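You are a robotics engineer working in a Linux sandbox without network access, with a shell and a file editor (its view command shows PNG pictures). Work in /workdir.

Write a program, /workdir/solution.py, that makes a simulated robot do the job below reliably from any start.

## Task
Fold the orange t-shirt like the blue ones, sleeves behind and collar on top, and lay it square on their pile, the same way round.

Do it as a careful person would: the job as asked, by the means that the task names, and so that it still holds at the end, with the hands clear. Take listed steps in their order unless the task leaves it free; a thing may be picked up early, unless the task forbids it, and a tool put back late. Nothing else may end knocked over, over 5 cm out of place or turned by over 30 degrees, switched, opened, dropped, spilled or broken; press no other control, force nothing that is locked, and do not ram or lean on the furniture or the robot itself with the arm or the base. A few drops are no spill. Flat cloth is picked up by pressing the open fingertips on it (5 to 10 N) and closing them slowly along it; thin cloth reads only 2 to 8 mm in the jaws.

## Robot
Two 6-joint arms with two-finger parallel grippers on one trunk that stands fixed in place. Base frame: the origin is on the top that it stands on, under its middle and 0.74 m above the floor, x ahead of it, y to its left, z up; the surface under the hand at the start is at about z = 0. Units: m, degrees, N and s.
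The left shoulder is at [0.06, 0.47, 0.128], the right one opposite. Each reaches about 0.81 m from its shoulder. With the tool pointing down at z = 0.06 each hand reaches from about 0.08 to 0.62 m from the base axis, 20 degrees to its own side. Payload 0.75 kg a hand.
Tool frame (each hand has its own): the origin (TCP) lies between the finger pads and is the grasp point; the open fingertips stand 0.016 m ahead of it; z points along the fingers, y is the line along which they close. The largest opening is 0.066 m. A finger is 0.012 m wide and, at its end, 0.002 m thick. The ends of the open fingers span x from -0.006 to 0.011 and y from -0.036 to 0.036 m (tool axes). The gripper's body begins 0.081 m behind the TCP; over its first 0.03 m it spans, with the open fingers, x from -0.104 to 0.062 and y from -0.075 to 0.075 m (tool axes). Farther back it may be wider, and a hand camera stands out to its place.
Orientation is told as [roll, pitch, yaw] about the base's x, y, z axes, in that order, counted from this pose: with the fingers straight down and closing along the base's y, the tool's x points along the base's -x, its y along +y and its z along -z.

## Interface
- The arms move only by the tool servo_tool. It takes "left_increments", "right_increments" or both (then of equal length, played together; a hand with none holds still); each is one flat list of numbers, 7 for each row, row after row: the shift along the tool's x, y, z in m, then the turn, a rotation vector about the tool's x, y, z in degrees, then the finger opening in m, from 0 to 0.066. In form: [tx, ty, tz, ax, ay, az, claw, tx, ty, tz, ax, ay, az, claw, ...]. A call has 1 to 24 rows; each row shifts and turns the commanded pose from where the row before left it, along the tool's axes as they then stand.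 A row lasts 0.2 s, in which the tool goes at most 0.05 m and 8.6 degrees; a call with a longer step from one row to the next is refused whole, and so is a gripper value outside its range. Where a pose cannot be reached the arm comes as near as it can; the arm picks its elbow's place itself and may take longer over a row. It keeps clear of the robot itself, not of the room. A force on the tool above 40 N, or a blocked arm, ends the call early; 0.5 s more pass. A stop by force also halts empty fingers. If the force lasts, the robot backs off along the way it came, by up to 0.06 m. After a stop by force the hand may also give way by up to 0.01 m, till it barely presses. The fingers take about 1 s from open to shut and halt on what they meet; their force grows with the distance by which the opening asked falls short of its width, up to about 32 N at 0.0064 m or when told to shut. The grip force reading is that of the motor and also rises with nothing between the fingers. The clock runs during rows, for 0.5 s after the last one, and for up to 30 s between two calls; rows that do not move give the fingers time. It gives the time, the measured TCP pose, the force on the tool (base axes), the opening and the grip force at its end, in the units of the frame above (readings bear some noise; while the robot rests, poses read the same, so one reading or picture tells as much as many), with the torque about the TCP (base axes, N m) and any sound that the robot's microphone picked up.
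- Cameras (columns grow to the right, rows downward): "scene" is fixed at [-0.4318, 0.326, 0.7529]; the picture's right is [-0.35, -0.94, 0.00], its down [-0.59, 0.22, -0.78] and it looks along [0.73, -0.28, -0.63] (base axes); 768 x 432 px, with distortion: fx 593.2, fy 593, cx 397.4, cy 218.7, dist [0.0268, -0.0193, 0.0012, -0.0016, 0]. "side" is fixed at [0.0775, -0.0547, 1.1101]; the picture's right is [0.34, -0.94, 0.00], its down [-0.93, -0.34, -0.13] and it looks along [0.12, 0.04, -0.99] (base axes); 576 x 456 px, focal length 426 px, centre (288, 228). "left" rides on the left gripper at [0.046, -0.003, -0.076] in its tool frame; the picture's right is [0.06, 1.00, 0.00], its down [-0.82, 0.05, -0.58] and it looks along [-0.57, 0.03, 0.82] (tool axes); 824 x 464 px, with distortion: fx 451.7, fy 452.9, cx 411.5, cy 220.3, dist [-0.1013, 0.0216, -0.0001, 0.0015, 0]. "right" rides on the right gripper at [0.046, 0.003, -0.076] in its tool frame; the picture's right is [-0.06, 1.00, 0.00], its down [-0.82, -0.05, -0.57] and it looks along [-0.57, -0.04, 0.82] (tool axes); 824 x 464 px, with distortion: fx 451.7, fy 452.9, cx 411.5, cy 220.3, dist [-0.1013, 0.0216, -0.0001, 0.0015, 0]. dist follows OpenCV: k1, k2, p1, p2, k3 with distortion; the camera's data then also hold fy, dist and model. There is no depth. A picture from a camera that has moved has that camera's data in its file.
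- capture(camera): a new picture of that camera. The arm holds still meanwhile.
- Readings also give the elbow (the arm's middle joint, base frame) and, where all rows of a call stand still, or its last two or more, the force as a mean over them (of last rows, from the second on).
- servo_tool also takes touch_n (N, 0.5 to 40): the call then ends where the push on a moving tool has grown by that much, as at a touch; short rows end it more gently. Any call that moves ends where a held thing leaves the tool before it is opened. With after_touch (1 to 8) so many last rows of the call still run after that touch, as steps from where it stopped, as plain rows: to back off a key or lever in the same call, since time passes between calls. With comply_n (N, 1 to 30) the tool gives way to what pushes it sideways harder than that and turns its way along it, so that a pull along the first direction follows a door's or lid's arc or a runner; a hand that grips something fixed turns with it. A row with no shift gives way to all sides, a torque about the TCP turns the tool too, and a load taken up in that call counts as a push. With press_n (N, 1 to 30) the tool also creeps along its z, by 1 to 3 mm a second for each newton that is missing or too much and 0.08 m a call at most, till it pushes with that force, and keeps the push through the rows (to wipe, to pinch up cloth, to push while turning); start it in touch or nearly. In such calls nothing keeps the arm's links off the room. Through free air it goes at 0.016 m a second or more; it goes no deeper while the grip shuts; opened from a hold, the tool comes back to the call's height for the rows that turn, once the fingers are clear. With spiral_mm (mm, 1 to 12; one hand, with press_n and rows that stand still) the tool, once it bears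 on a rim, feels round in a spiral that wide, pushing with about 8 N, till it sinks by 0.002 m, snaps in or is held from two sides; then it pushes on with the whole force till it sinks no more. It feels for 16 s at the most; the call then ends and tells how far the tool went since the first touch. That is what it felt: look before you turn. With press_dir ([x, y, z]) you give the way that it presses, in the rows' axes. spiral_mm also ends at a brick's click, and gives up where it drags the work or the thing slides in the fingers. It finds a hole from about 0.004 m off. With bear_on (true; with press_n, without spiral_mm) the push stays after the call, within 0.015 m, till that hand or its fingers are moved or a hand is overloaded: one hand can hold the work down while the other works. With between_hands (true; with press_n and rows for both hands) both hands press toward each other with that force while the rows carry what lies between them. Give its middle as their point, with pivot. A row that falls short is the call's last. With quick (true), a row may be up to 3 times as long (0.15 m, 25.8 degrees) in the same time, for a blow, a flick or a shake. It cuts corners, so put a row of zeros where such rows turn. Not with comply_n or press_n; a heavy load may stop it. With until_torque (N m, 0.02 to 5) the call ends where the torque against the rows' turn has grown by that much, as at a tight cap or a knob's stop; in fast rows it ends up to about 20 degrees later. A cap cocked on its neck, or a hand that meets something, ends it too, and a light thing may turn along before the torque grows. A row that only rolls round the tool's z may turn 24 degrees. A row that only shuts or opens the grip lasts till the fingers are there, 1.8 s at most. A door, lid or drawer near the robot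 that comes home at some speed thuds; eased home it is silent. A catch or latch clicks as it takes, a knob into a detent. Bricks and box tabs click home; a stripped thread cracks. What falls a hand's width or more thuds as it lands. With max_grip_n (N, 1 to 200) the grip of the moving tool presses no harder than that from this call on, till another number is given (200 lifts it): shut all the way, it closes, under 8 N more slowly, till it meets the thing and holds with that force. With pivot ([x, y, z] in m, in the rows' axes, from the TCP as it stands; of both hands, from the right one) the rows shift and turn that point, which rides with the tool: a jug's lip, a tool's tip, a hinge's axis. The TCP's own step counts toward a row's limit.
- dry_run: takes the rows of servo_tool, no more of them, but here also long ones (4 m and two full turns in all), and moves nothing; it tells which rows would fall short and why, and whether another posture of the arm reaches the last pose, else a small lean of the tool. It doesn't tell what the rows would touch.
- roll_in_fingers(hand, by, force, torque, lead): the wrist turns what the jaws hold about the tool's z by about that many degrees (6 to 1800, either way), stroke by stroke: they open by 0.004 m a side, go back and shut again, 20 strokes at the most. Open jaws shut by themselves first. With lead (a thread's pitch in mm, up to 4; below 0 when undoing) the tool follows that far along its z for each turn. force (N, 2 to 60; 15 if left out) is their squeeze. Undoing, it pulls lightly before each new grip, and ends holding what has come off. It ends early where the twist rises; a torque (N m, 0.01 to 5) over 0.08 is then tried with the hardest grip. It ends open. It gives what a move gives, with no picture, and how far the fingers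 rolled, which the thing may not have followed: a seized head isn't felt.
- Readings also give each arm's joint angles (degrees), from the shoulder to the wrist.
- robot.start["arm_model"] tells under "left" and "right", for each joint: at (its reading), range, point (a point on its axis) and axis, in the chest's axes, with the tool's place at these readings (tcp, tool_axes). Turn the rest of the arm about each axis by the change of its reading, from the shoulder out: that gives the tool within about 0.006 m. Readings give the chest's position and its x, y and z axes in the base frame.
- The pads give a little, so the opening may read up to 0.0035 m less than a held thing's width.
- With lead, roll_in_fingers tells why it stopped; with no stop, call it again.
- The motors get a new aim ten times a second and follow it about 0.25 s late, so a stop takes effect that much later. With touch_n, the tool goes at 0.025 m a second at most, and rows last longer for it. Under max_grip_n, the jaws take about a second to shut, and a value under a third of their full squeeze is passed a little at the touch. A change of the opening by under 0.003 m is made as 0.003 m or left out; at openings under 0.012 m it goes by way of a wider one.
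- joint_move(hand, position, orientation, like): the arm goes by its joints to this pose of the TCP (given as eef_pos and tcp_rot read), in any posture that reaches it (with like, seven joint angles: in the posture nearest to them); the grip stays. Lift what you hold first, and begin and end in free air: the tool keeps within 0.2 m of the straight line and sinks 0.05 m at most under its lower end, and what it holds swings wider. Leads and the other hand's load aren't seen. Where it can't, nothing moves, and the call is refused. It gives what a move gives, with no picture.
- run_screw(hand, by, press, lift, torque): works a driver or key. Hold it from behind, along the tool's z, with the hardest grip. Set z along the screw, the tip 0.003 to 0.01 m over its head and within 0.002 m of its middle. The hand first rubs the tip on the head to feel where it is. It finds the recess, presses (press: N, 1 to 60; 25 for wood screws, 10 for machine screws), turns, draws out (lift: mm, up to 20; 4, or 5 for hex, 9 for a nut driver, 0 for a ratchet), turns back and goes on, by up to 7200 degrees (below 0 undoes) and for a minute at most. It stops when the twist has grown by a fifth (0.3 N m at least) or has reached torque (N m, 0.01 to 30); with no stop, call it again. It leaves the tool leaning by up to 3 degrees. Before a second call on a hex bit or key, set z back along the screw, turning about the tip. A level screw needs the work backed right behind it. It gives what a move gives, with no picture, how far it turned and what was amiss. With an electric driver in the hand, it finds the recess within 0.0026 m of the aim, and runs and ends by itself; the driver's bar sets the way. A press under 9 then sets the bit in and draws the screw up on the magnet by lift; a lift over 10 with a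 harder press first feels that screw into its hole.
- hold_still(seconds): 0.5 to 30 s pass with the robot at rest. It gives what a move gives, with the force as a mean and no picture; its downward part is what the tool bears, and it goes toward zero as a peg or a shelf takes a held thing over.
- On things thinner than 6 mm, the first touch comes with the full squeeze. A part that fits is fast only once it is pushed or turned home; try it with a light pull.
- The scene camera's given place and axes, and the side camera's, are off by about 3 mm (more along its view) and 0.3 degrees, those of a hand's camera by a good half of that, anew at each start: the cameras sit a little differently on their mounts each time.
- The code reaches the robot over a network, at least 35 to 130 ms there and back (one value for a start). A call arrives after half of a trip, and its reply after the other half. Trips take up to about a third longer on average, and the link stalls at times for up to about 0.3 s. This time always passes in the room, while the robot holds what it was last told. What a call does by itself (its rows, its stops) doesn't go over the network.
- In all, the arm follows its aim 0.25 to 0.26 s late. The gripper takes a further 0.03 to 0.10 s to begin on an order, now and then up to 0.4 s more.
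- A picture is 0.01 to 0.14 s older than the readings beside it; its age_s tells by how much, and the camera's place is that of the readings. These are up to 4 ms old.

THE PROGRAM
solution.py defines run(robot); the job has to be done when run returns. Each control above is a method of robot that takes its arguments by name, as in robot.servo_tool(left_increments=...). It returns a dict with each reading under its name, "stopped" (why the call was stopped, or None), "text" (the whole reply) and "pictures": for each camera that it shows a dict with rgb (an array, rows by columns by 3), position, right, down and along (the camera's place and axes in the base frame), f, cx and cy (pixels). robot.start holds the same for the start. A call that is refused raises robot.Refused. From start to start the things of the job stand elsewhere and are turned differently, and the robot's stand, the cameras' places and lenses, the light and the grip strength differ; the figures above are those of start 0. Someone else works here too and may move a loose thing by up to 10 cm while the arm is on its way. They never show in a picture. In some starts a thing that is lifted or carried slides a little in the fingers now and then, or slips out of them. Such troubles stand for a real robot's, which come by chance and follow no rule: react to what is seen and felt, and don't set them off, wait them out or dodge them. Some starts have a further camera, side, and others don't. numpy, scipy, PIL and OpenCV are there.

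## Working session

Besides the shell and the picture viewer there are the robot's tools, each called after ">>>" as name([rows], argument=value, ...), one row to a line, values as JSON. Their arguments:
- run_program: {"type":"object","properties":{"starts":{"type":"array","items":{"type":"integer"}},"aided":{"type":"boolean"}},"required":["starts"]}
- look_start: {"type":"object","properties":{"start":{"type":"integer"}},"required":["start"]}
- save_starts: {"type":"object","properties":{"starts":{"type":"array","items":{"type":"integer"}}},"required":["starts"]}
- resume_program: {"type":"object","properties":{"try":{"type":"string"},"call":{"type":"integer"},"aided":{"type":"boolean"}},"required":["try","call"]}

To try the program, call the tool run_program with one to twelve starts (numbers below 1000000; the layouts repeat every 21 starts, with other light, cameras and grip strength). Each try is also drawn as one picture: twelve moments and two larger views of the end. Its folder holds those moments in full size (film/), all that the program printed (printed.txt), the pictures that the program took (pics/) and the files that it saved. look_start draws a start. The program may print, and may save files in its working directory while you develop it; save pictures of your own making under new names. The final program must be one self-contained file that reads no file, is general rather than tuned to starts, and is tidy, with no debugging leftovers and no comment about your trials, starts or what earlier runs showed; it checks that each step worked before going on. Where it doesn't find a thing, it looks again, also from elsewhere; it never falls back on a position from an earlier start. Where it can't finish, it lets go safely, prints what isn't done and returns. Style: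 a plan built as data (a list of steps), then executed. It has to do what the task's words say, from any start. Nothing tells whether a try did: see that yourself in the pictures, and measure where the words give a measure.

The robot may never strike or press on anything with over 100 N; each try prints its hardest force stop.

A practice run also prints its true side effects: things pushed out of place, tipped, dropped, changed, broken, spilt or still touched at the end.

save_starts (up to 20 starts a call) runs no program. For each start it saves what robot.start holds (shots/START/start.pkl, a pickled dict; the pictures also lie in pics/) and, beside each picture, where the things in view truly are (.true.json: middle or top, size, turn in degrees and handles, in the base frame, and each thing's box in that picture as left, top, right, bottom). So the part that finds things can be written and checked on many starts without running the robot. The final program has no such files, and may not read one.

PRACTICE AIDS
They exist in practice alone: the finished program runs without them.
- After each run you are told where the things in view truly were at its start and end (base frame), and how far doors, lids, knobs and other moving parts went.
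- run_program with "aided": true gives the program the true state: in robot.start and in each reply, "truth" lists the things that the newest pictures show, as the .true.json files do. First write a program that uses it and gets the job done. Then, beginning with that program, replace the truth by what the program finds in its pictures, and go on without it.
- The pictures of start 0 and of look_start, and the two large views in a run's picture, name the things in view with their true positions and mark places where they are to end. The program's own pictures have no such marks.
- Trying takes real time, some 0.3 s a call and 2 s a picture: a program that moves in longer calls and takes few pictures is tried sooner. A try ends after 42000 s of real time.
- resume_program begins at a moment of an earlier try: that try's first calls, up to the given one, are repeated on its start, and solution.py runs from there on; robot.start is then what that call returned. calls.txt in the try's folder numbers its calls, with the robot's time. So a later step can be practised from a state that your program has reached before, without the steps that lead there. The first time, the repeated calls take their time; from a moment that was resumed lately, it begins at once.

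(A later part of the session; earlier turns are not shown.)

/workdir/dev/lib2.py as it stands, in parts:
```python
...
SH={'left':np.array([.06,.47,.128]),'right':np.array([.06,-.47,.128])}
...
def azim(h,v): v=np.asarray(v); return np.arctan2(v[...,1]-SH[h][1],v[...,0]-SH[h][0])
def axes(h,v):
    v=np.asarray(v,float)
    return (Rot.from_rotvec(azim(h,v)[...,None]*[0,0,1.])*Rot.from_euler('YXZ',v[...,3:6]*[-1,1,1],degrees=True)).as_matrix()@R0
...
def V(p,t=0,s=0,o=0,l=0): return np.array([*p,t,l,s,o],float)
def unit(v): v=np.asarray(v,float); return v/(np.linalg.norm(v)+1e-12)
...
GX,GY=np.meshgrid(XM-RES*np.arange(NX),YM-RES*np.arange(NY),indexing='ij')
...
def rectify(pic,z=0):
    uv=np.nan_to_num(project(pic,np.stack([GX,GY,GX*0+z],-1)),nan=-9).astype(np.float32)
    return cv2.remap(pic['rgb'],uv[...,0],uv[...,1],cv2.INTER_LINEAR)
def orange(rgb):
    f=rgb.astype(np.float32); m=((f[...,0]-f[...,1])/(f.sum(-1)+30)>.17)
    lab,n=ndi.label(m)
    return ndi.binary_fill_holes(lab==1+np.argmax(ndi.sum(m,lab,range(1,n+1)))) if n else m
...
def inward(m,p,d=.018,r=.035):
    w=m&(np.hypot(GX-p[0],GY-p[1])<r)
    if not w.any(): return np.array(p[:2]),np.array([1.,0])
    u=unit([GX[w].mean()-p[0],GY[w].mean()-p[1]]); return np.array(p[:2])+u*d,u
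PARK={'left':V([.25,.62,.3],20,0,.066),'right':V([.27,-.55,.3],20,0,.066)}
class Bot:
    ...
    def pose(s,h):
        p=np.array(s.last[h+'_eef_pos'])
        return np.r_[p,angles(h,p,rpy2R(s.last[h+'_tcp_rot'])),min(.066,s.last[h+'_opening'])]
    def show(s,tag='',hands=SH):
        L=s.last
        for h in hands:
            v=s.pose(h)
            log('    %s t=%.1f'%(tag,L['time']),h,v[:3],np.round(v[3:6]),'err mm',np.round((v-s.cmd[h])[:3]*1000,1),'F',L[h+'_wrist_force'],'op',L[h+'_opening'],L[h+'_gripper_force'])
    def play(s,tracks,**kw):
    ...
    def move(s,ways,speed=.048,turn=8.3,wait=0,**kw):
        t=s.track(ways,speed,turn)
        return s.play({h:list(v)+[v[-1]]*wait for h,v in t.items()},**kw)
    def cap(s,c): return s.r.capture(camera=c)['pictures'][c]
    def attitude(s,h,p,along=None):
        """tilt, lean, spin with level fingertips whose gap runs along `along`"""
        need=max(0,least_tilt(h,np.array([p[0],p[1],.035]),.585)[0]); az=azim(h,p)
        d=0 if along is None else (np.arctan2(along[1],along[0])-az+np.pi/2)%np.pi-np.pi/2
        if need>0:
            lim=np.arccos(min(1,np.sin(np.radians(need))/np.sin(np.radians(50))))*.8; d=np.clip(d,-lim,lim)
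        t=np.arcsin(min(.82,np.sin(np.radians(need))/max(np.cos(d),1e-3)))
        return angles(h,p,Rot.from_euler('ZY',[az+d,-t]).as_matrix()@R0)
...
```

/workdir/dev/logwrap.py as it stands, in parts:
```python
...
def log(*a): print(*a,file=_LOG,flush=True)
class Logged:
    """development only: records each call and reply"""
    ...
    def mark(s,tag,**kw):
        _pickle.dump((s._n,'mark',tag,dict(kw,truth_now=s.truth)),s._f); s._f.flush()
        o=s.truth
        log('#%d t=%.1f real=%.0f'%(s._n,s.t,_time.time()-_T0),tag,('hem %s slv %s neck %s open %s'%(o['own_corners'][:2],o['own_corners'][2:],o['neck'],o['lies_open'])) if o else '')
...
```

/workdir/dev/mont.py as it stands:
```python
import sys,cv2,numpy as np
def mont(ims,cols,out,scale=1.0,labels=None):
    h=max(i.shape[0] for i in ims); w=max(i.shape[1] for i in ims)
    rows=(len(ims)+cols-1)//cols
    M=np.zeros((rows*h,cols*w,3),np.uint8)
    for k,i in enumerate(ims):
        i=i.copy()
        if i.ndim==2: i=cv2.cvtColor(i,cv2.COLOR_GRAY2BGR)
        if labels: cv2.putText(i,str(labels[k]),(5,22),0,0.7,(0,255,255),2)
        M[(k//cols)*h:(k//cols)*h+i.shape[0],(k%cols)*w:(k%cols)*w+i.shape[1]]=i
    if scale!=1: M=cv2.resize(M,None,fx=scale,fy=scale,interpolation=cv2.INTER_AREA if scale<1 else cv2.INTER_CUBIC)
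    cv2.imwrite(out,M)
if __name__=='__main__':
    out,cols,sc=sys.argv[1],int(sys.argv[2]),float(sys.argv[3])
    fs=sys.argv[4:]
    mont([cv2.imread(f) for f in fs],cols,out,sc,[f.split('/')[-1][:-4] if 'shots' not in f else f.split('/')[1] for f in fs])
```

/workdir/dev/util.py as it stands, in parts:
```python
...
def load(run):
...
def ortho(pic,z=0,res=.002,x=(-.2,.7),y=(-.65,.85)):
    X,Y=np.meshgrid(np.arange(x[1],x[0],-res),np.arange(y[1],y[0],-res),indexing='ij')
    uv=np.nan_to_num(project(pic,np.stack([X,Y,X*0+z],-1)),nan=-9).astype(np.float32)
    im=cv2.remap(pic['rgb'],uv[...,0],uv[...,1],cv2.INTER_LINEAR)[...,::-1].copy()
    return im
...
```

```bash
cd /workdir; python3 - <<'E'
import re,collections
L=open('runs/008_start0/log.txt').read().split('\n')
def code(t):
    if 'every row' in t: return '.'
    c=''
    for k,s in (("robot's body",'B'),('stretched','S'),("can't take",'P'),('other arm','O'),('other hand','O'),('itself','I')):
        if k in t: c+=s
    return c or '?'
for K,n in (('A',4),('B',3),('C',4)):
    T=collections.OrderedDict()
    for l in L:
        if l.startswith(K+' '):
            w=l.split(' ')
            m={'A':5,'B':4,'C':6}[K]
            T.setdefault(tuple(w[1:1+n]),[]).append(code(' '.join(w[1+m:])))
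    keys=list(T)
    line='';prev=None
    for k in keys:
        if k[:-1]!=prev: print(line); line=K+' '+' '.join(k[:-1])+' : '; prev=k[:-1]
        line+='%s[%s] '%(k[-1],' '.join(T[k]))
    print(line)
for l in L:
    if l.startswith('C') and code(l) in('?','O'): print(l[:300]); break
E
```

```text
A -70 0.02 0 : -15[. . . . . .] 0[B . . . . .] 15[B B . . . .] 30[B B B . . .] 45[B B B . . .] 
A -70 0.02 90 : -15[B . . . . .] 0[B B . . . .] 15[B B B . . .] 30[B B B B . .] 45[B B B B . .] 
A -70 0.02 170 : 0[B B . . . .] 30[B B B B B .] 
A -70 0.27 0 : -15[. . . . . .] 0[. . . . . .] 15[. . . . . .] 30[. . . . . .] 45[. . . . . .] 
A -70 0.27 90 : -15[. . . . . .] 0[. . . . . .] 15[. . . . . .] 30[. . . . . .] 45[. . . . . .] 
A -70 0.27 170 : 0[. . . . . .] 30[. . . . . .] 
A -25 0.02 0 : -15[B . . . . .] 0[B . . . . .] 15[B B B . . .] 30[B B B . . .] 45[B B B B . .] 
A -25 0.02 90 : -15[B . . . . .] 0[B B . . . .] 15[B B B . . .] 30[B B B B . .] 45[B B B B . .] 
A -25 0.02 170 : 0[B . . . . .] 30[B B B B B .] 
A -25 0.27 0 : -15[. . . . . .] 0[. . . . . .] 15[. . . . . .] 30[. . . . . .] 45[. . . . . .] 
A -25 0.27 90 : -15[. . . . . .] 0[. . . . . .] 15[. . . . . .] 30[. . . . . .] 45[. . . . . .] 
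A -25 0.27 170 : 0[. . . . . .] 30[. . . . . .] 

B 0.1 -0.1 : 45[. . . .] 65[. . . .] 
B 0.06 -0.1 : 45[. . . .] 65[. . . .] 
B 0.02 -0.1 : 45[. . . .] 65[. . . B] 
B -0.02 -0.1 : 45[B . . B] 65[B B . B] 
B -0.06 -0.1 : 45[B B . B] 65[B B . B] 
B 0.1 -0.19 : 45[S S S S] 65[. . S .] 
B 0.06 -0.19 : 45[S S S S] 65[. . S .] 
B 0.02 -0.19 : 45[S S S S] 65[. . S B] 
B -0.02 -0.19 : 45[S S S S] 65[. . S B] 
B -0.06 -0.19 : 45[S S S S] 65[. . S B] 

C 0.16 0.15 0.02 : 0[. . O . . . . . . P P P] 15[. . . . . . . . . P P P] 30[. . . . . . . . . P P P] 50[P P P P P P P P P P P P] 
C 0.3 -0.15 0.3 : 0[S S S S S S S S S S S S] 15[S S S S S S S S S S S S] 30[. . S . . S . . S . . S] 50[. . . . . . . . . . . .] 
C 0.33 -0.22 0.07 : 0[S S S S S S S S S SP SP SP] 15[S S S S S S S S S SP SP SP] 30[. . . . . . . . . P P P] 50[. . . . . . . . . P P P] 
C 0.16 0.15 0.02 0 0 0.12 left hand would fall short: row 2 (row 2: the arm would meet the other arm; short by 0.01 m and 1.0 degrees; another posture of the arm reaches the last pose) | right hand would fall short: row 2 (row 2: the arm would meet the other arm; short by 0.012 m and 0.0 degrees; an
```

```bash
cd /workdir
cat > dev/e9.py <<'E'
def look(b,tag):
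    pic=b.cap('side'); b.cap('scene'); b.r.mark(tag); return orange(rectify(pic,.004))
class Frame:
    def __init__(s,o,u): s.o=np.array(o); s.u=unit(u); s.v=np.array([-s.u[1],s.u[0]])
    def __call__(s,a,b): return s.o+a*s.u+b*s.v
    def inv(s,P): P=np.asarray(P)-s.o; return np.stack([P@s.u,P@s.v],-1)
def fit(m,u=(1.,0)):
    P=np.c_[GX[m],GY[m]]; F=Frame(P.mean(0),u)
    for k in range(3):
        q=F.inv(P); e=q[:,0].max(); A=np.arange(e-.2,e-.06,.01)
        E=np.array([[q[abs(q[:,0]-a)<.003,1].min(),q[abs(q[:,0]-a)<.003,1].max()] for a in A])
        c=np.polyfit(A,E.mean(1),1); F=Frame(F(0,c[1]),F.u+c[0]*F.v)
    q=F.inv(P); mid=abs(q[:,1])<.08; F=Frame(F(q[mid,0].min(),0),F.u)
    log('fit',F.o,F.u,'width %.3f len %.3f'%(np.median(E[:,1]-E[:,0]),np.ptp(q[mid,0])))
    return F,F.inv(P)
def top(q,b): return q[abs(q[:,1]-b)<.004,0].min()
def carry(b,h,d,height,down=.02):
    g=b.cmd[h].copy(); z=.012; p=g[:2].copy(); ways=[]
    for t in np.linspace(.2,1,5):
        w=g.copy(); w[:2]=p+d*(1-np.cos(t*np.pi))/2; w[2]=z+down+height*np.sin(t*np.pi); w[5]=g[5]+np.degrees(azim(h,g)-azim(h,w)); ways.append(w)
    b.move({h:ways},speed=.03); b.show('carried',[h])
def letgo(b,hands,w=.025):
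    b.play({h:[np.r_[b.cmd[h][:6],w]] for h in hands})
    b.move({h:[b.cmd[h]+np.r_[-axes(h,b.cmd[h])[:,2]*.04+[0,0,.05],0,0,0,0]] for h in hands},speed=.03)
def pinch(s,goals,w=.04,force=11,tilt={}):
    near={}
    for h,(p,along) in goals.items():
        g=np.r_[p[:2],0,s.attitude(h,p,along),w]
        if along is None: g[3]=max(g[3],tilt.get(h,0))
        g[:3]+=-axes(h,g)[:,2]*.016+[0,0,.012]; near[h]=g
    s.move({h:[np.r_[g[:2],max(.1,min(.2,s.cmd[h][2])),g[3:]],g+[0,0,.05,0,0,0,0]] for h,g in near.items()})
    for h in near:
        s.cap(h); near[h][:2]-=.7*(s.pose(h)-s.cmd[h])[:2]
    s.move({h:[g-[0,0,.008,0,0,0,0]] for h,g in near.items()},speed=.02)
    for k in range(5):
        s.show('press',near); step={}
        for h in near:
            F=s.last[h+'_wrist_force'][2]; r=np.hypot(*(s.cmd[h]-np.r_[SH[h],0,0,0,0])[:2])
            if F<force-2.5: step[h]=[s.cmd[h]-[0,0,np.clip((force-F)*r*r/280+.001,.003,.014),0,0,0,0]]
        if not step: break
        s.play(step)
    s.play({h:[np.r_[s.cmd[h][:6],0]] for h in near}); s.show('shut',near)
    s.move({h:[np.r_[s.cmd[h][:2],.04,s.cmd[h][3:]]] for h in near},speed=.03); s.show('lifted',near)
    return all(s.last[h+'_opening']>.0005 for h in near)
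def park(b,hands=SH): b.move({h:[PARK[h]] for h in hands})
def run(robot):
    robot=Logged(robot); b=Bot(robot); b.cmd={h:PARK[h].copy() for h in SH}
    m=look(b,'begin'); F,q=fit(m)
    S=.125
    pinch(b,{'left':(F(top(q,S)+.02,S),None),'right':(F(top(q,-S)+.02,-S),None)},tilt={'left':0,'right':20})
    G=Frame([.135,.165],[np.cos(-.12),np.sin(-.12)])
    def at(a,z,D=2*S-.012): return {'left':V([*G(a,D/2),z],0 if z<.1 else 20),'right':V([*G(a,-D/2),z],20)}
    ways=[at(.1,.2),at(.28,.42)]
    b.move({h:[w[h] for w in ways] for h in SH},wait=2); b.show('hang'); b.cap('scene'); robot.mark('hang')
    ways=[at(.36,.36),at(.12,.08),at(.045,.03)]
    b.move({h:[w[h] for w in ways] for h in SH}); b.show('laid')
    letgo(b,SH); park(b); m=look(b,'flat'); F,q=fit(m)
    W=.088
    for h,sg in (('right',-1),('left',1)):
        k=np.argmax(q[:,1]*sg+.2*q[:,0]*(q[:,0]<.2)); p,_=inward(m,F(*q[k]),.022,.05); a,bb=F.inv(p)
        pinch(b,{h:(p,None)}); carry(b,h,F(a,2*sg*W-bb)-p,.75*(abs(bb)-W)); letgo(b,[h]); park(b,[h]); m=look(b,'sleeve '+h)
        q=F.inv(np.c_[GX[m],GY[m]]); k=np.argmax(q[:,1]*sg+.6*q[:,0]); a,bb=q[k]+[-.025,-sg*.012]; p=F(a,bb)
        pinch(b,{'left':(p,None)}); carry(b,'left',F(a,2*sg*W-bb)-p,.6*(abs(bb)-W),.012); letgo(b,['left']); park(b,['left']); m=look(b,'hem '+h)
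        q=F.inv(np.c_[GX[m],GY[m]])
    F,q=fit(m); S=.068
    pinch(b,{'left':(F(top(q,S)+.028,S),None),'right':(F(top(q,-S)+.028,-S),None)},tilt={'left':10,'right':30})
    P=robot.pile; an=np.radians(P['yaw']+90); T=Frame(P['centre'][:2],[np.cos(an),np.sin(an)]); L=np.ptp(q[:,0])-.028
    ways=[]
    for G,a,z in ((F,.16,.2),(F,.3,L+.06)): ways.append({'left':V([*G(a,S),z],30),'right':V([*G(a,-S),z],30)})
    def at(a,z): return {'left':V([*T(a,S),z+.042],30),'right':V([*T(a,-S),z+.042],0)}
    up=.229-.028; low=L-up
    ways.append(at(-.115+low,L+.04))
    b.move({h:[w[h] for w in ways] for h in SH},wait=2); b.show('over pile'); look(b,'over')
    ways=[at(-.115+low,L),at(-.115,up)]
    b.move({h:[w[h] for w in ways] for h in SH},speed=.035); b.show('half'); look(b,'half')
    ways=[at(-.115+up*.6,up*.55+.02),at(-.115+up,.035)]
    b.move({h:[w[h] for w in ways] for h in SH},speed=.035); b.show('end'); look(b,'held')
    letgo(b,SH); park(b); look(b,'done')
E
cat dev/logwrap.py dev/lib2.py dev/e9.py > solution.py
```

```text
(no output)
```

>>> resume_program(try="007_start0", call=70, aided=true)

```text
start 0: the program ran to its end; ended at 254 s after 89 calls; force stops 0; side effects: none; picture: runs/009_start0/film.png
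truly, at the start (base frame, m): orange t-shirt middle [0.158, 0.187, 0.028], its own corners (two of the hem, then the upper outer ends) [[0.125, 0.147, 0.002], [0.131, 0.208, 0.002], [0.089, 0.219, 0.01], [0.189, 0.125, 0.001]], the middle of its top edge [0.211, 0.22, 0.016], 20% lying open; folded blue t-shirt middle [0.259, -0.218, 0.031], turned -107.0 degrees; folded blue t-shirt middle [0.258, -0.214, 0.01], turned -109.0 degrees; shallow washing basket middle [0.48, 0.65, 0.03], turned -90.0 degrees
truly, at the end (base frame, m): orange t-shirt middle [0.281, -0.249, 0.059], its own corners (two of the hem, then the upper outer ends) [[0.276, -0.232, 0.043], [0.278, -0.319, 0.044], [0.383, -0.244, 0.05], [0.358, -0.132, 0.013]], the middle of its top edge [0.279, -0.174, 0.073], 24% lying open; shallow washing basket middle [0.48, 0.65, 0.03], turned -90.0 degrees; folded blue t-shirt middle [0.259, -0.218, 0.031], turned -107.0 degrees; folded blue t-shirt middle [0.258, -0.214, 0.01], turned -109.0 degrees
```

```bash
cd /workdir; cut -c1-190 runs/009_start0/log.txt | grep -v press; cat > dev/strip.py <<'E'
import sys,glob; sys.path.insert(0,'/workdir/dev')
from util import *
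XR,YR=(-.08,.62),(-.42,.48)
def px(p,res): return (int(round((YR[1]-p[1])/res)),int(round((XR[1]-p[0])/res)))
def marks(run,cam='side',res=.002):
    L=load(run); last={}; out=[]
    for n,name,kw,d in L:
        if name=='mark':
            if kw.startswith('hang'): im=cv2.resize(last['scene']['rgb'][:,100:656,::-1],(450,350)); out.append((kw,im)); continue
            im=ortho(last[cam],.004,res,XR,YR); t=d.get('truth_now')
            if t:
                for p,c in zip(t['own_corners']+[t['neck']],[(255,0,0),(255,0,0),(0,200,0),(0,200,0),(255,0,255)]): cv2.circle(im,px(p,res),3,c,-1)
            out.append((kw,im))
        else: last.update(d.get('pictures') or {})
    return out
if __name__=='__main__':
    r=marks(sys.argv[1]); mont([x[1] for x in r],int(sys.argv[3]) if len(sys.argv)>3 else 4,sys.argv[2],1,[x[0] for x in r])
E
python3 dev/strip.py runs/009_start0 view/a.png
```

```text
#2 t=122.4 real=583 begin hem [[0.419, 0.344, 0.012], [0.42, 0.062, 0.002]] slv [[0.137, -0.079, 0.011], [0.16, 0.399, 0.014]] neck [0.075, 0.164, 0.002] open 0.85
fit [0.063 0.137] [0.989 0.149] width 0.316 len 0.391
    shut t=136.8 left [0.102 0.268 0.016] [ 0.  0. -0.] err mm [ 0.8 -0.5  2.4] F [2.5, -2.2, 10.4] op 0.0026 7.8
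    shut t=136.8 right [0.134 0.017 0.022] [21. -0.  1.] err mm [ 3.2 -0.3  2.8] F [-0.3, -2.7, 7.7] op 0.0036 32.4
    lifted t=137.6 left [0.1   0.275 0.035] [-1.  0. -0.] err mm [-1.4  7.1 -4.6] F [1.3, 0.7, -6.2] op 0.0024 7.2
    lifted t=137.6 right [0.132 0.01  0.022] [18. -0.  0.] err mm [  1.3  -7.7 -17.5] F [0.5, 1.4, -5.3] op 0.0036 31.6
    hang t=141.2 left [0.427 0.244 0.413] [22.  0. -0.] err mm [-0.  -5.8 -7.1] F [-3.5, 2.3, -4.1] op 0.0024 7.4
    hang t=141.2 right [0.399 0.023 0.396] [52. -0.  0.] err mm [  0.4   9.4 -24.2] F [-0.4, -0.7, -3.9] op 0.0036 32.0
#12 t=141.2 real=683 hang hem [[0.425, 0.26, 0.018], [0.424, -0.038, 0.054]] slv [[0.379, -0.022, 0.308], [0.414, 0.315, 0.291]] neck [0.383, 0.161, 0.347] open 0.19
    laid t=144.8 left [0.193 0.279 0.028] [-1.  0. -0.] err mm [-0.6  1.6 -1.9] F [5.1, -6.9, -2.7] op 0.0024 7.0
    laid t=144.8 right [0.166 0.039 0.029] [19. -0.  0.] err mm [ 0.8 -2.9 -1. ] F [0.5, 0.7, 3.3] op 0.0036 31.8
#18 t=151.7 real=726 flat hem [[0.394, 0.242, 0.001], [0.438, -0.027, 0.002]] slv [[0.157, -0.055, 0.005], [0.226, 0.304, 0.006]] neck [0.151, 0.185, 0.002] open 0.71
fit [0.137 0.195] [ 0.963 -0.269] width 0.317 len 0.370
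    shut t=161.2 right [ 0.179 -0.037  0.02 ] [ 1. -1.  0.] err mm [ 5.2 -0.   3.7] F [2.2, 1.5, 10.3] op 0.0032 31.8
    lifted t=162.1 right [ 0.173 -0.046  0.024] [-2. -1.  0.] err mm [ -0.5  -8.9 -16.5] F [1.1, -0.2, -5.2] op 0.0032 32.3
    carried t=165.4 right [0.237 0.203 0.028] [33. -0.  1.] err mm [-4.1 -1.1 -4.3] F [-5.0, -17.6, 6.3] op 0.0032 32.4
#30 t=172.5 real=811 sleeve right hem [[0.396, 0.244, 0.001], [0.425, -0.034, 0.011]] slv [[0.226, 0.193, 0.019], [0.232, 0.309, 0.006]] neck [0.152, 0.196, 0.002] open 0.52
    shut t=181.7 left [ 0.415 -0.006  0.017] [ 6.  0. -0.] err mm [5.1 0.6 5.6] F [9.4, -10.6, 14.1] op 0.0056 19.5
    lifted t=183.0 left [ 0.407 -0.002  0.026] [ 3.  0. -0.] err mm [ -3.4   4.8 -14.4] F [-10.0, 13.5, -1.5] op 0.005 31.5
    carried t=184.4 left [0.421 0.05  0.018] [ 5. -0. -5.] err mm [-7.7 -7.5 -5.6] F [8.1, -13.5, 4.9] op 0.005 32.0
#42 t=190.7 real=890 hem right hem [[0.398, 0.248, 0.001], [0.431, 0.019, 0.002]] slv [[0.225, 0.192, 0.017], [0.235, 0.31, 0.006]] neck [0.151, 0.195, 0.002] open 0.5
    shut t=198.9 left [0.308 0.315 0.018] [0. 0. 0.] err mm [-0.7 -3.5  3.8] F [-2.5, -0.4, 13.1] op 0.0032 32.5
    lifted t=199.7 left [0.301 0.319 0.031] [-2.  0.  0.] err mm [-7.9  1.2 -9.2] F [-0.5, -0.2, -5.7] op 0.0032 31.8
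    carried t=201.9 left [0.264 0.177 0.028] [-1.  0. 23.] err mm [-3.6  5.8 -3.8] F [-4.7, 8.1, 1.9] op 0.0032 31.9
#55 t=207.8 real=988 sleeve left hem [[0.363, 0.246, 0.001], [0.431, 0.019, 0.002]] slv [[0.223, 0.192, 0.013], [0.269, 0.252, 0.039]] neck [0.151, 0.197, 0.002] open 0.4
    shut t=215.9 left [0.391 0.288 0.015] [ 0.  1. -1.] err mm [2.8 5.3 2.6] F [1.1, 2.7, 12.3] op 0.0 24.6
    lifted t=216.8 left [0.381 0.287 0.027] [-2.  0. -0.] err mm [ -7.8   4.  -13.3] F [-1.4, 2.1, -6.5] op 0.0 25.0
    carried t=218.8 left [0.347 0.162 0.017] [-2.  0. 17.] err mm [-6.4  4.7 -7.3] F [-6.4, 8.6, 1.2] op 0.0 25.3
#68 t=224.9 real=1030 hem left hem [[0.363, 0.247, 0.002], [0.431, 0.019, 0.002]] slv [[0.223, 0.192, 0.014], [0.27, 0.253, 0.038]] neck [0.151, 0.197, 0.002] open 0.4
fit [0.142 0.191] [ 0.995 -0.095] width 0.191 len 0.346
    shut t=234.9 left [0.188 0.253 0.02 ] [11.  0. -0.] err mm [ 1.3 -2.7  3.3] F [-0.6, 3.3, 12.4] op 0.004 32.8
    shut t=234.9 right [0.268 0.106 0.022] [31. -0.  0.] err mm [1.4 0.4 3.8] F [-2.4, -7.0, 7.2] op 0.0028 32.6
    lifted t=235.7 left [0.182 0.262 0.032] [8. 0. 0.] err mm [-4.7  5.7 -8.2] F [0.9, 1.9, -5.5] op 0.0036 32.3
    lifted t=235.7 right [0.267 0.101 0.022] [28. -0.  0.] err mm [ -0.2  -5.  -17.8] F [1.1, -0.7, -2.1] op 0.0028 32.0
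    over pile t=240.9 left [ 0.279 -0.157  0.389] [67.  0. -0.] err mm [ -2.2  -3.7 -10.9] F [0.8, -2.4, 5.2] op 0.0032 31.9
    over pile t=240.9 right [ 0.241 -0.28   0.398] [ 3. -0.  0.] err mm [ 0.1  3.6 -2.2] F [4.0, 6.7, 8.7] op 0.0026 31.7
#78 t=240.9 real=1187 over hem [[0.282, -0.231, 0.051], [0.276, -0.294, 0.117]] slv [[0.244, -0.232, 0.328], [0.284, -0.12, 0.329]] neck [0.233, -0.163, 0.316] open 0.17
    half t=243.5 left [ 0.169 -0.123  0.236] [29. -0. -0.] err mm [ 0.2 -3.8 -6.8] F [3.4, -12.9, 9.8] op 0.0032 31.7
    half t=243.5 right [ 0.133 -0.253  0.238] [-2. -0.  0.] err mm [ 3.8 -3.2 -4.6] F [3.7, 2.5, 0.1] op 0.0026 32.2
#81 t=243.5 real=1228 half hem [[0.276, -0.232, 0.043], [0.28, -0.314, 0.054]] slv [[0.133, -0.192, 0.18], [0.183, -0.067, 0.187]] neck [0.11, -0.122, 0.175] open 0.29
    end t=246.3 left [ 0.35  -0.181  0.07 ] [41. -0.  0.] err mm [-10.8  -3.3  -7.5] F [-10.6, 20.5, 3.7] op 0.0032 32.1
    end t=246.3 right [ 0.32  -0.307  0.078] [-0. -0.  0.] err mm [-1.3  1.1  1.4] F [-0.8, 0.8, 3.9] op 0.0024 31.6
#84 t=246.3 real=1266 held hem [[0.276, -0.232, 0.043], [0.279, -0.317, 0.043]] slv [[0.381, -0.248, 0.055], [0.366, -0.123, 0.027]] neck [0.289, -0.177, 0.079] open 0.23
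#89 t=253.8 real=1306 done hem [[0.276, -0.232, 0.043], [0.278, -0.319, 0.044]] slv [[0.383, -0.244, 0.05], [0.358, -0.132, 0.013]] neck [0.279, -0.174, 0.073] open 0.24
```

View /workdir/view/a.png

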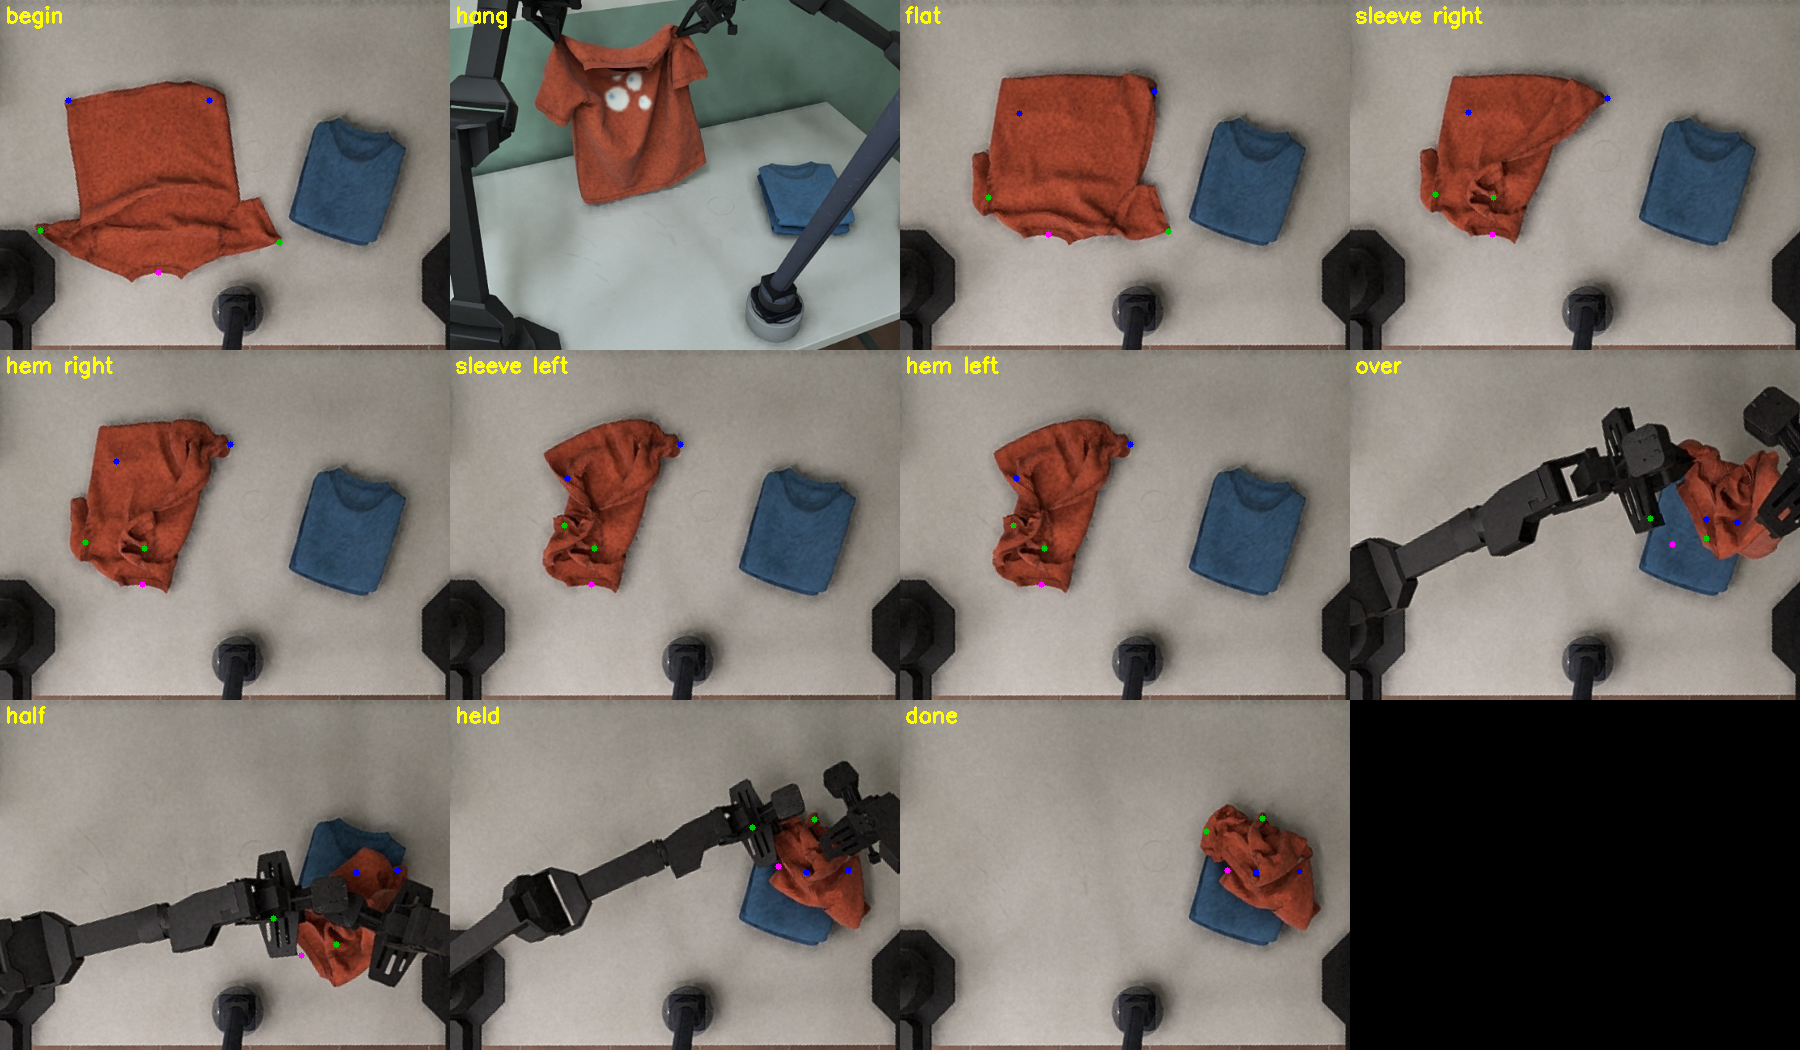

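```bash
cd /workdir; cat > dev/zoom.py <<'E'
import sys; sys.path.insert(0,'/workdir/dev')
from util import *
run=sys.argv[1]; tags=sys.argv[3].split(','); cam=sys.argv[4] if len(sys.argv)>4 else 'scene'
L=load(run); last={}; ims=[];lab=[]
for n,name,kw,d in L:
    if name=='mark' and kw in tags:
        p=last[cam]; rgb=p['rgb']; f=rgb.astype(float); m=(f[...,0]-f[...,1])/(f.sum(-1)+30)>.17
        ys,xs=np.nonzero(m); cx,cy=int(np.median(xs)),int(np.median(ys)); w,h=150,110
        x0=min(max(cx-w,0),rgb.shape[1]-2*w); y0=min(max(cy-h,0),rgb.shape[0]-2*h)
        ims.append(cv2.resize(rgb[y0:y0+2*h,x0:x0+2*w,::-1],None,fx=2,fy=2,interpolation=cv2.INTER_CUBIC)); lab.append(kw)
    elif name!='mark': last.update(d.get('pictures') or {})
mont(ims,3,sys.argv[2],1,lab)
E
python3 dev/zoom.py runs/009_start0 view/a.png "begin,hang,flat,sleeve right,hem right,sleeve left"; python3 - <<'E'
import sys; sys.path.insert(0,'/workdir/dev')
from util import *
L=load('runs/009_start0'); ims=[];lab=[]
for n,name,kw,d in L:
    if name=='capture' and kw['camera'] in('left','right'): ims.append(d['pictures'][kw['camera']]['rgb'][...,::-1]); lab.append('%d %s'%(n,kw['camera']))
mont(ims[:6],3,'view/b.png',.7,lab)
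E
```

```text
(no output)
```

View /workdir/view/a.png

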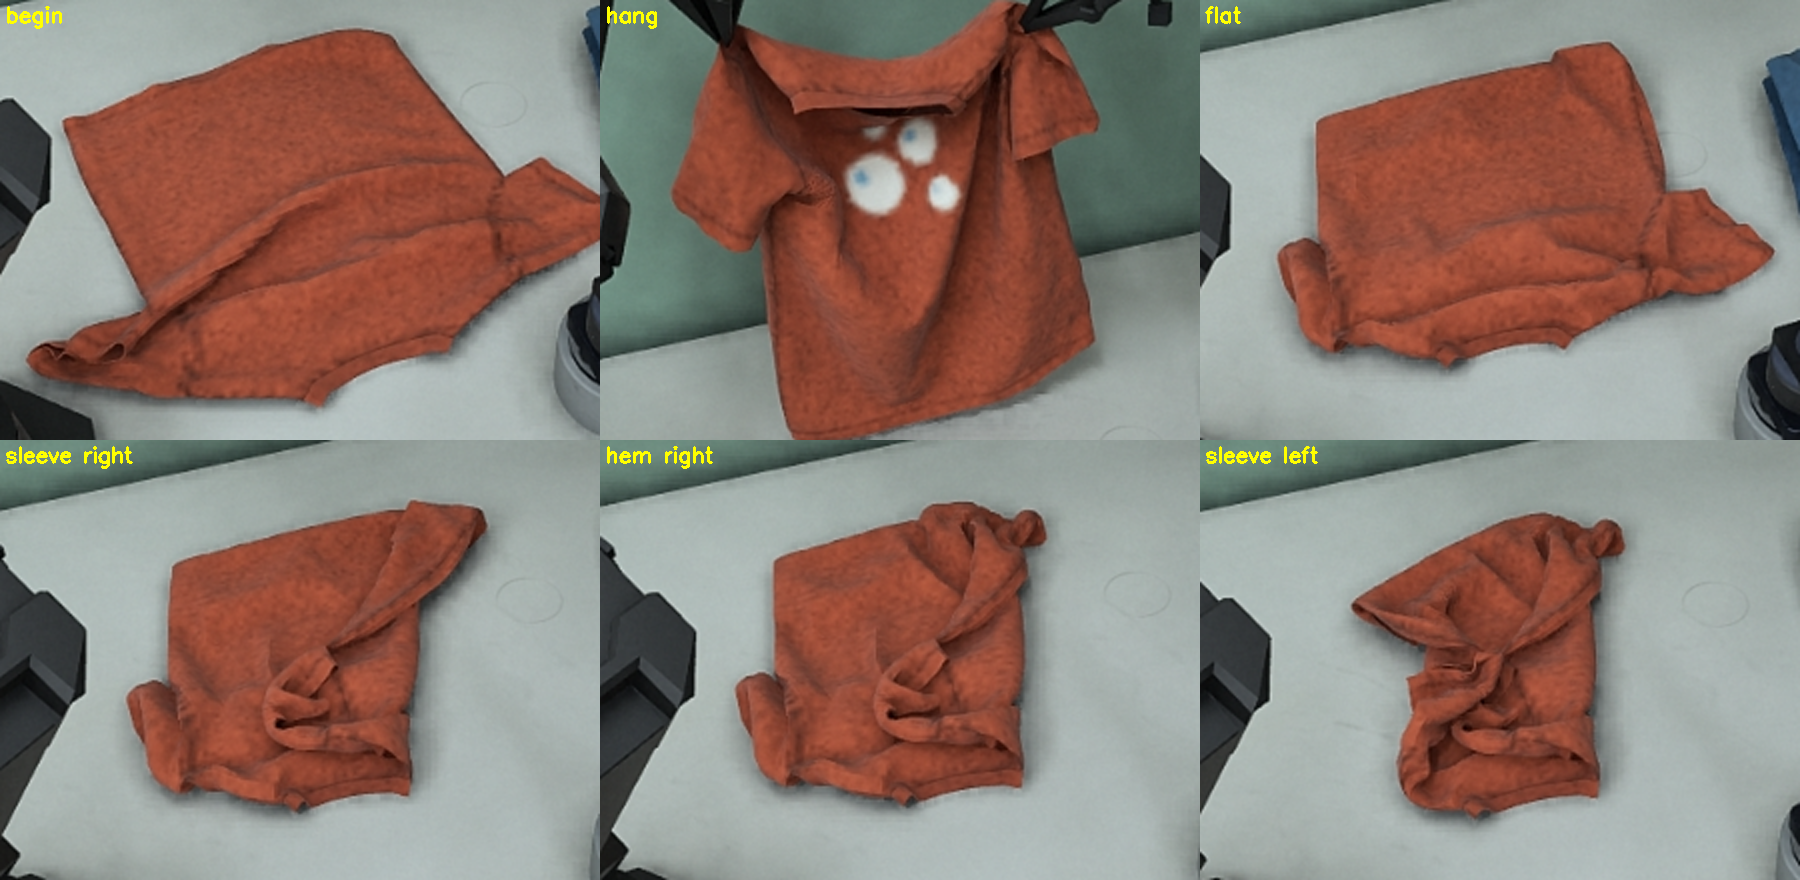

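View /workdir/view/b.png

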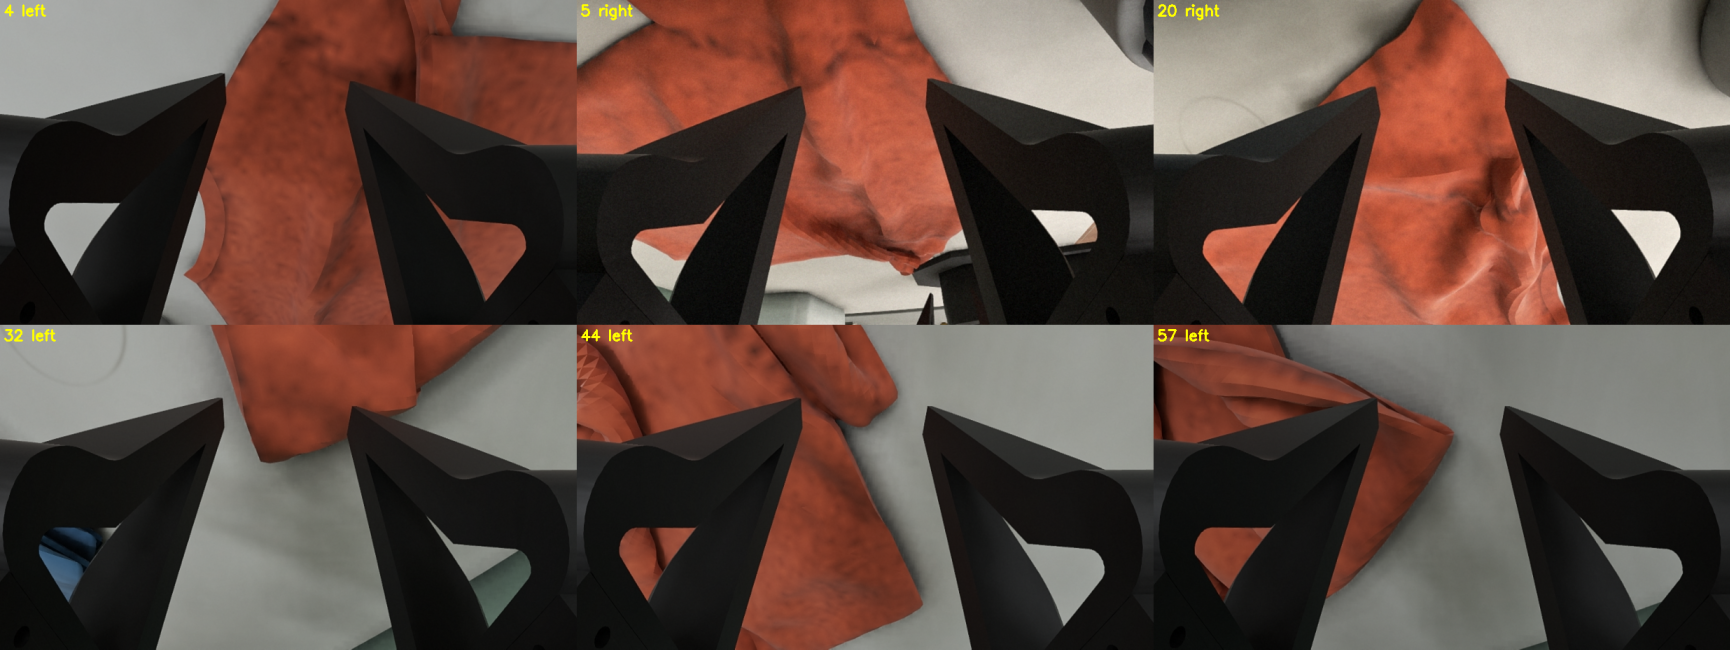

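```bash
cd /workdir
python3 - <<'E'
s=open('dev/e9.py').read()
open('dev/lib3.py','w').write(s[:s.index('def run(')])
E
cat > dev/e10.py <<'E'
def wrap(a): return (a+180)%360-180
class Pair:
    """both hands holding a line of cloth"""
    def __init__(s,b):
        s.b=b; d=(b.pose('left')-b.pose('right'))[:2]; s.D=np.linalg.norm(d); s.ang=np.degrees(np.arctan2(d[1],d[0])); s.extra=0
        s.yaw={h:b.cmd[h][5]+np.degrees(azim(h,b.cmd[h]))-s.ang for h in SH}
        s.c=(b.pose('left')+b.pose('right'))[:2]/2
    def at(s,c,z,ang=None,tilt={}):
        ang=s.ang if ang is None else ang; u=np.array([np.cos(np.radians(ang)),np.sin(np.radians(ang))]); out={}
        for h,sg in (('left',1),('right',-1)):
            p=np.array(c)+sg*u*(s.D+s.extra)/2
            out[h]=V([*p,z],tilt.get(h,0),wrap(s.yaw[h]+ang-np.degrees(azim(h,p))))
        return out
    def go(s,ways,**kw): return s.b.move({h:[w[h] for w in ways] for h in SH},**kw)
    def gap(s): return np.linalg.norm((s.b.pose('left')-s.b.pose('right'))[:3])
def run(robot):
    robot=Logged(robot); b=Bot(robot); b.cmd={h:PARK[h].copy() for h in SH}
    m=look(b,'begin'); F,q=fit(m,(-1,0)); W=.092
    col=q[abs(q[:,1]-W)<.004,0]
    pinch(b,{'left':(F(col.min()+.02,W),F.v),'right':(F(col.max()-.02,W),F.v)},w=.035)
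    P=Pair(b); log('D',P.D,P.ang,P.yaw); c=np.array([.34,.06])
    P.go([P.at(P.c+[0,.05],.15),P.at(c+[0,.07],.39,0)],wait=2); b.show('hang'); log('gap',P.gap()); b.cap('scene'); robot.mark('hang')
    for k in range(3):
        P.extra+=.008; P.go([P.at(c+[0,.07],.39,0)],wait=2); b.show('stretch'); log('gap',P.gap()); b.cap('scene'); robot.mark('hang%d'%k)
        if P.gap()>P.D+.004: break
    yL=c[1]+2*W
    P.go([P.at([c[0],yL-.18],.36,0),P.at([c[0],yL+.005],2*W-.005,0)],speed=.035); b.show('turn'); look(b,'turn')
    P.go([P.at([c[0],c[1]+.05],.075,0,{'right':35}),P.at([c[0],c[1]+.005],.028,0,{'right':45})],speed=.03); b.show('end'); log('gap',P.gap()); look(b,'held')
    letgo(b,SH); park(b); m=look(b,'strip'); F,q=fit(m,(-1,0)); S=.065
    pinch(b,{'left':(F(.225,-S),F.u),'right':(F(.225,S),F.u)},w=.035)
    P=Pair(b); log('D',P.D,P.ang,P.yaw); P.extra=.008; t={'left':20,'right':20}
    T=robot.pile; an=T['yaw']+90; T=Frame(T['centre'][:2],[np.cos(np.radians(an)),np.sin(np.radians(an))])
    P.go([P.at(P.c,.15,None,t),P.at(P.c,.3,None,t)],wait=1); b.show('hang'); b.cap('scene'); robot.mark('hang fold')
    t={'left':20,'right':0}
    P.go([P.at(T(.125,0),.31,an+90,t)],wait=3); b.show('over'); b.cap('scene'); robot.mark('hang over')
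    P.go([P.at(T(.125,0),.042+.235,an+90,t),P.at(T(-.105,0),.042+.035,an+90,t)],speed=.03); b.show('end'); look(b,'held')
    letgo(b,SH); park(b); look(b,'done')
    b.move({'right':[V([*T(-.02,0),.36],20,0,.066)]}); b.cap('right')
E
cat dev/logwrap.py dev/lib2.py dev/lib3.py dev/e10.py > solution.py; sed -n 79,83p runs/007_start7/calls.txt; grep two1 runs/007_start7/log.txt | cut -c1-60
```

```text
79 136.2 s capture
80 138.2 s servo_tool
81 138.3 s capture
#67 t=117.9 real=1527 two1 hem [[0.196, 0.262, 0.002], [0.21
```

>>> resume_program(try="007_start7", call=81, aided=true)

```text
start 7: the program ran to its end; ended at 194 s after 46 calls; force stops 0; side effects: none; picture: runs/010_start7/film.png
truly, at the start (base frame, m): orange t-shirt middle [0.158, 0.177, 0.028], its own corners (two of the hem, then the upper outer ends) [[0.121, 0.141, 0.002], [0.133, 0.201, 0.002], [0.092, 0.215, 0.01], [0.183, 0.112, 0.001]], the middle of its top edge [0.214, 0.205, 0.015], 20% lying open; shallow washing basket middle [0.48, 0.65, 0.03], turned -90.0 degrees; folded blue t-shirt middle [0.24, -0.138, 0.031], turned -64.0 degrees; folded blue t-shirt middle [0.237, -0.138, 0.01], turned -66.0 degrees
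truly, at the end (base frame, m): orange t-shirt middle [0.25, -0.143, 0.051], its own corners (two of the hem, then the upper outer ends) [[0.267, -0.045, 0.044], [0.283, -0.202, 0.043], [0.34, -0.173, 0.049], [0.328, -0.062, 0.033]], the middle of its top edge [0.372, -0.124, 0.021], 39% lying open; folded blue t-shirt middle [0.232, -0.139, 0.031], turned -62.0 degrees; folded blue t-shirt middle [0.23, -0.143, 0.01], turned -64.0 degrees; shallow washing basket middle [0.48, 0.65, 0.03], turned -90.0 degrees
```

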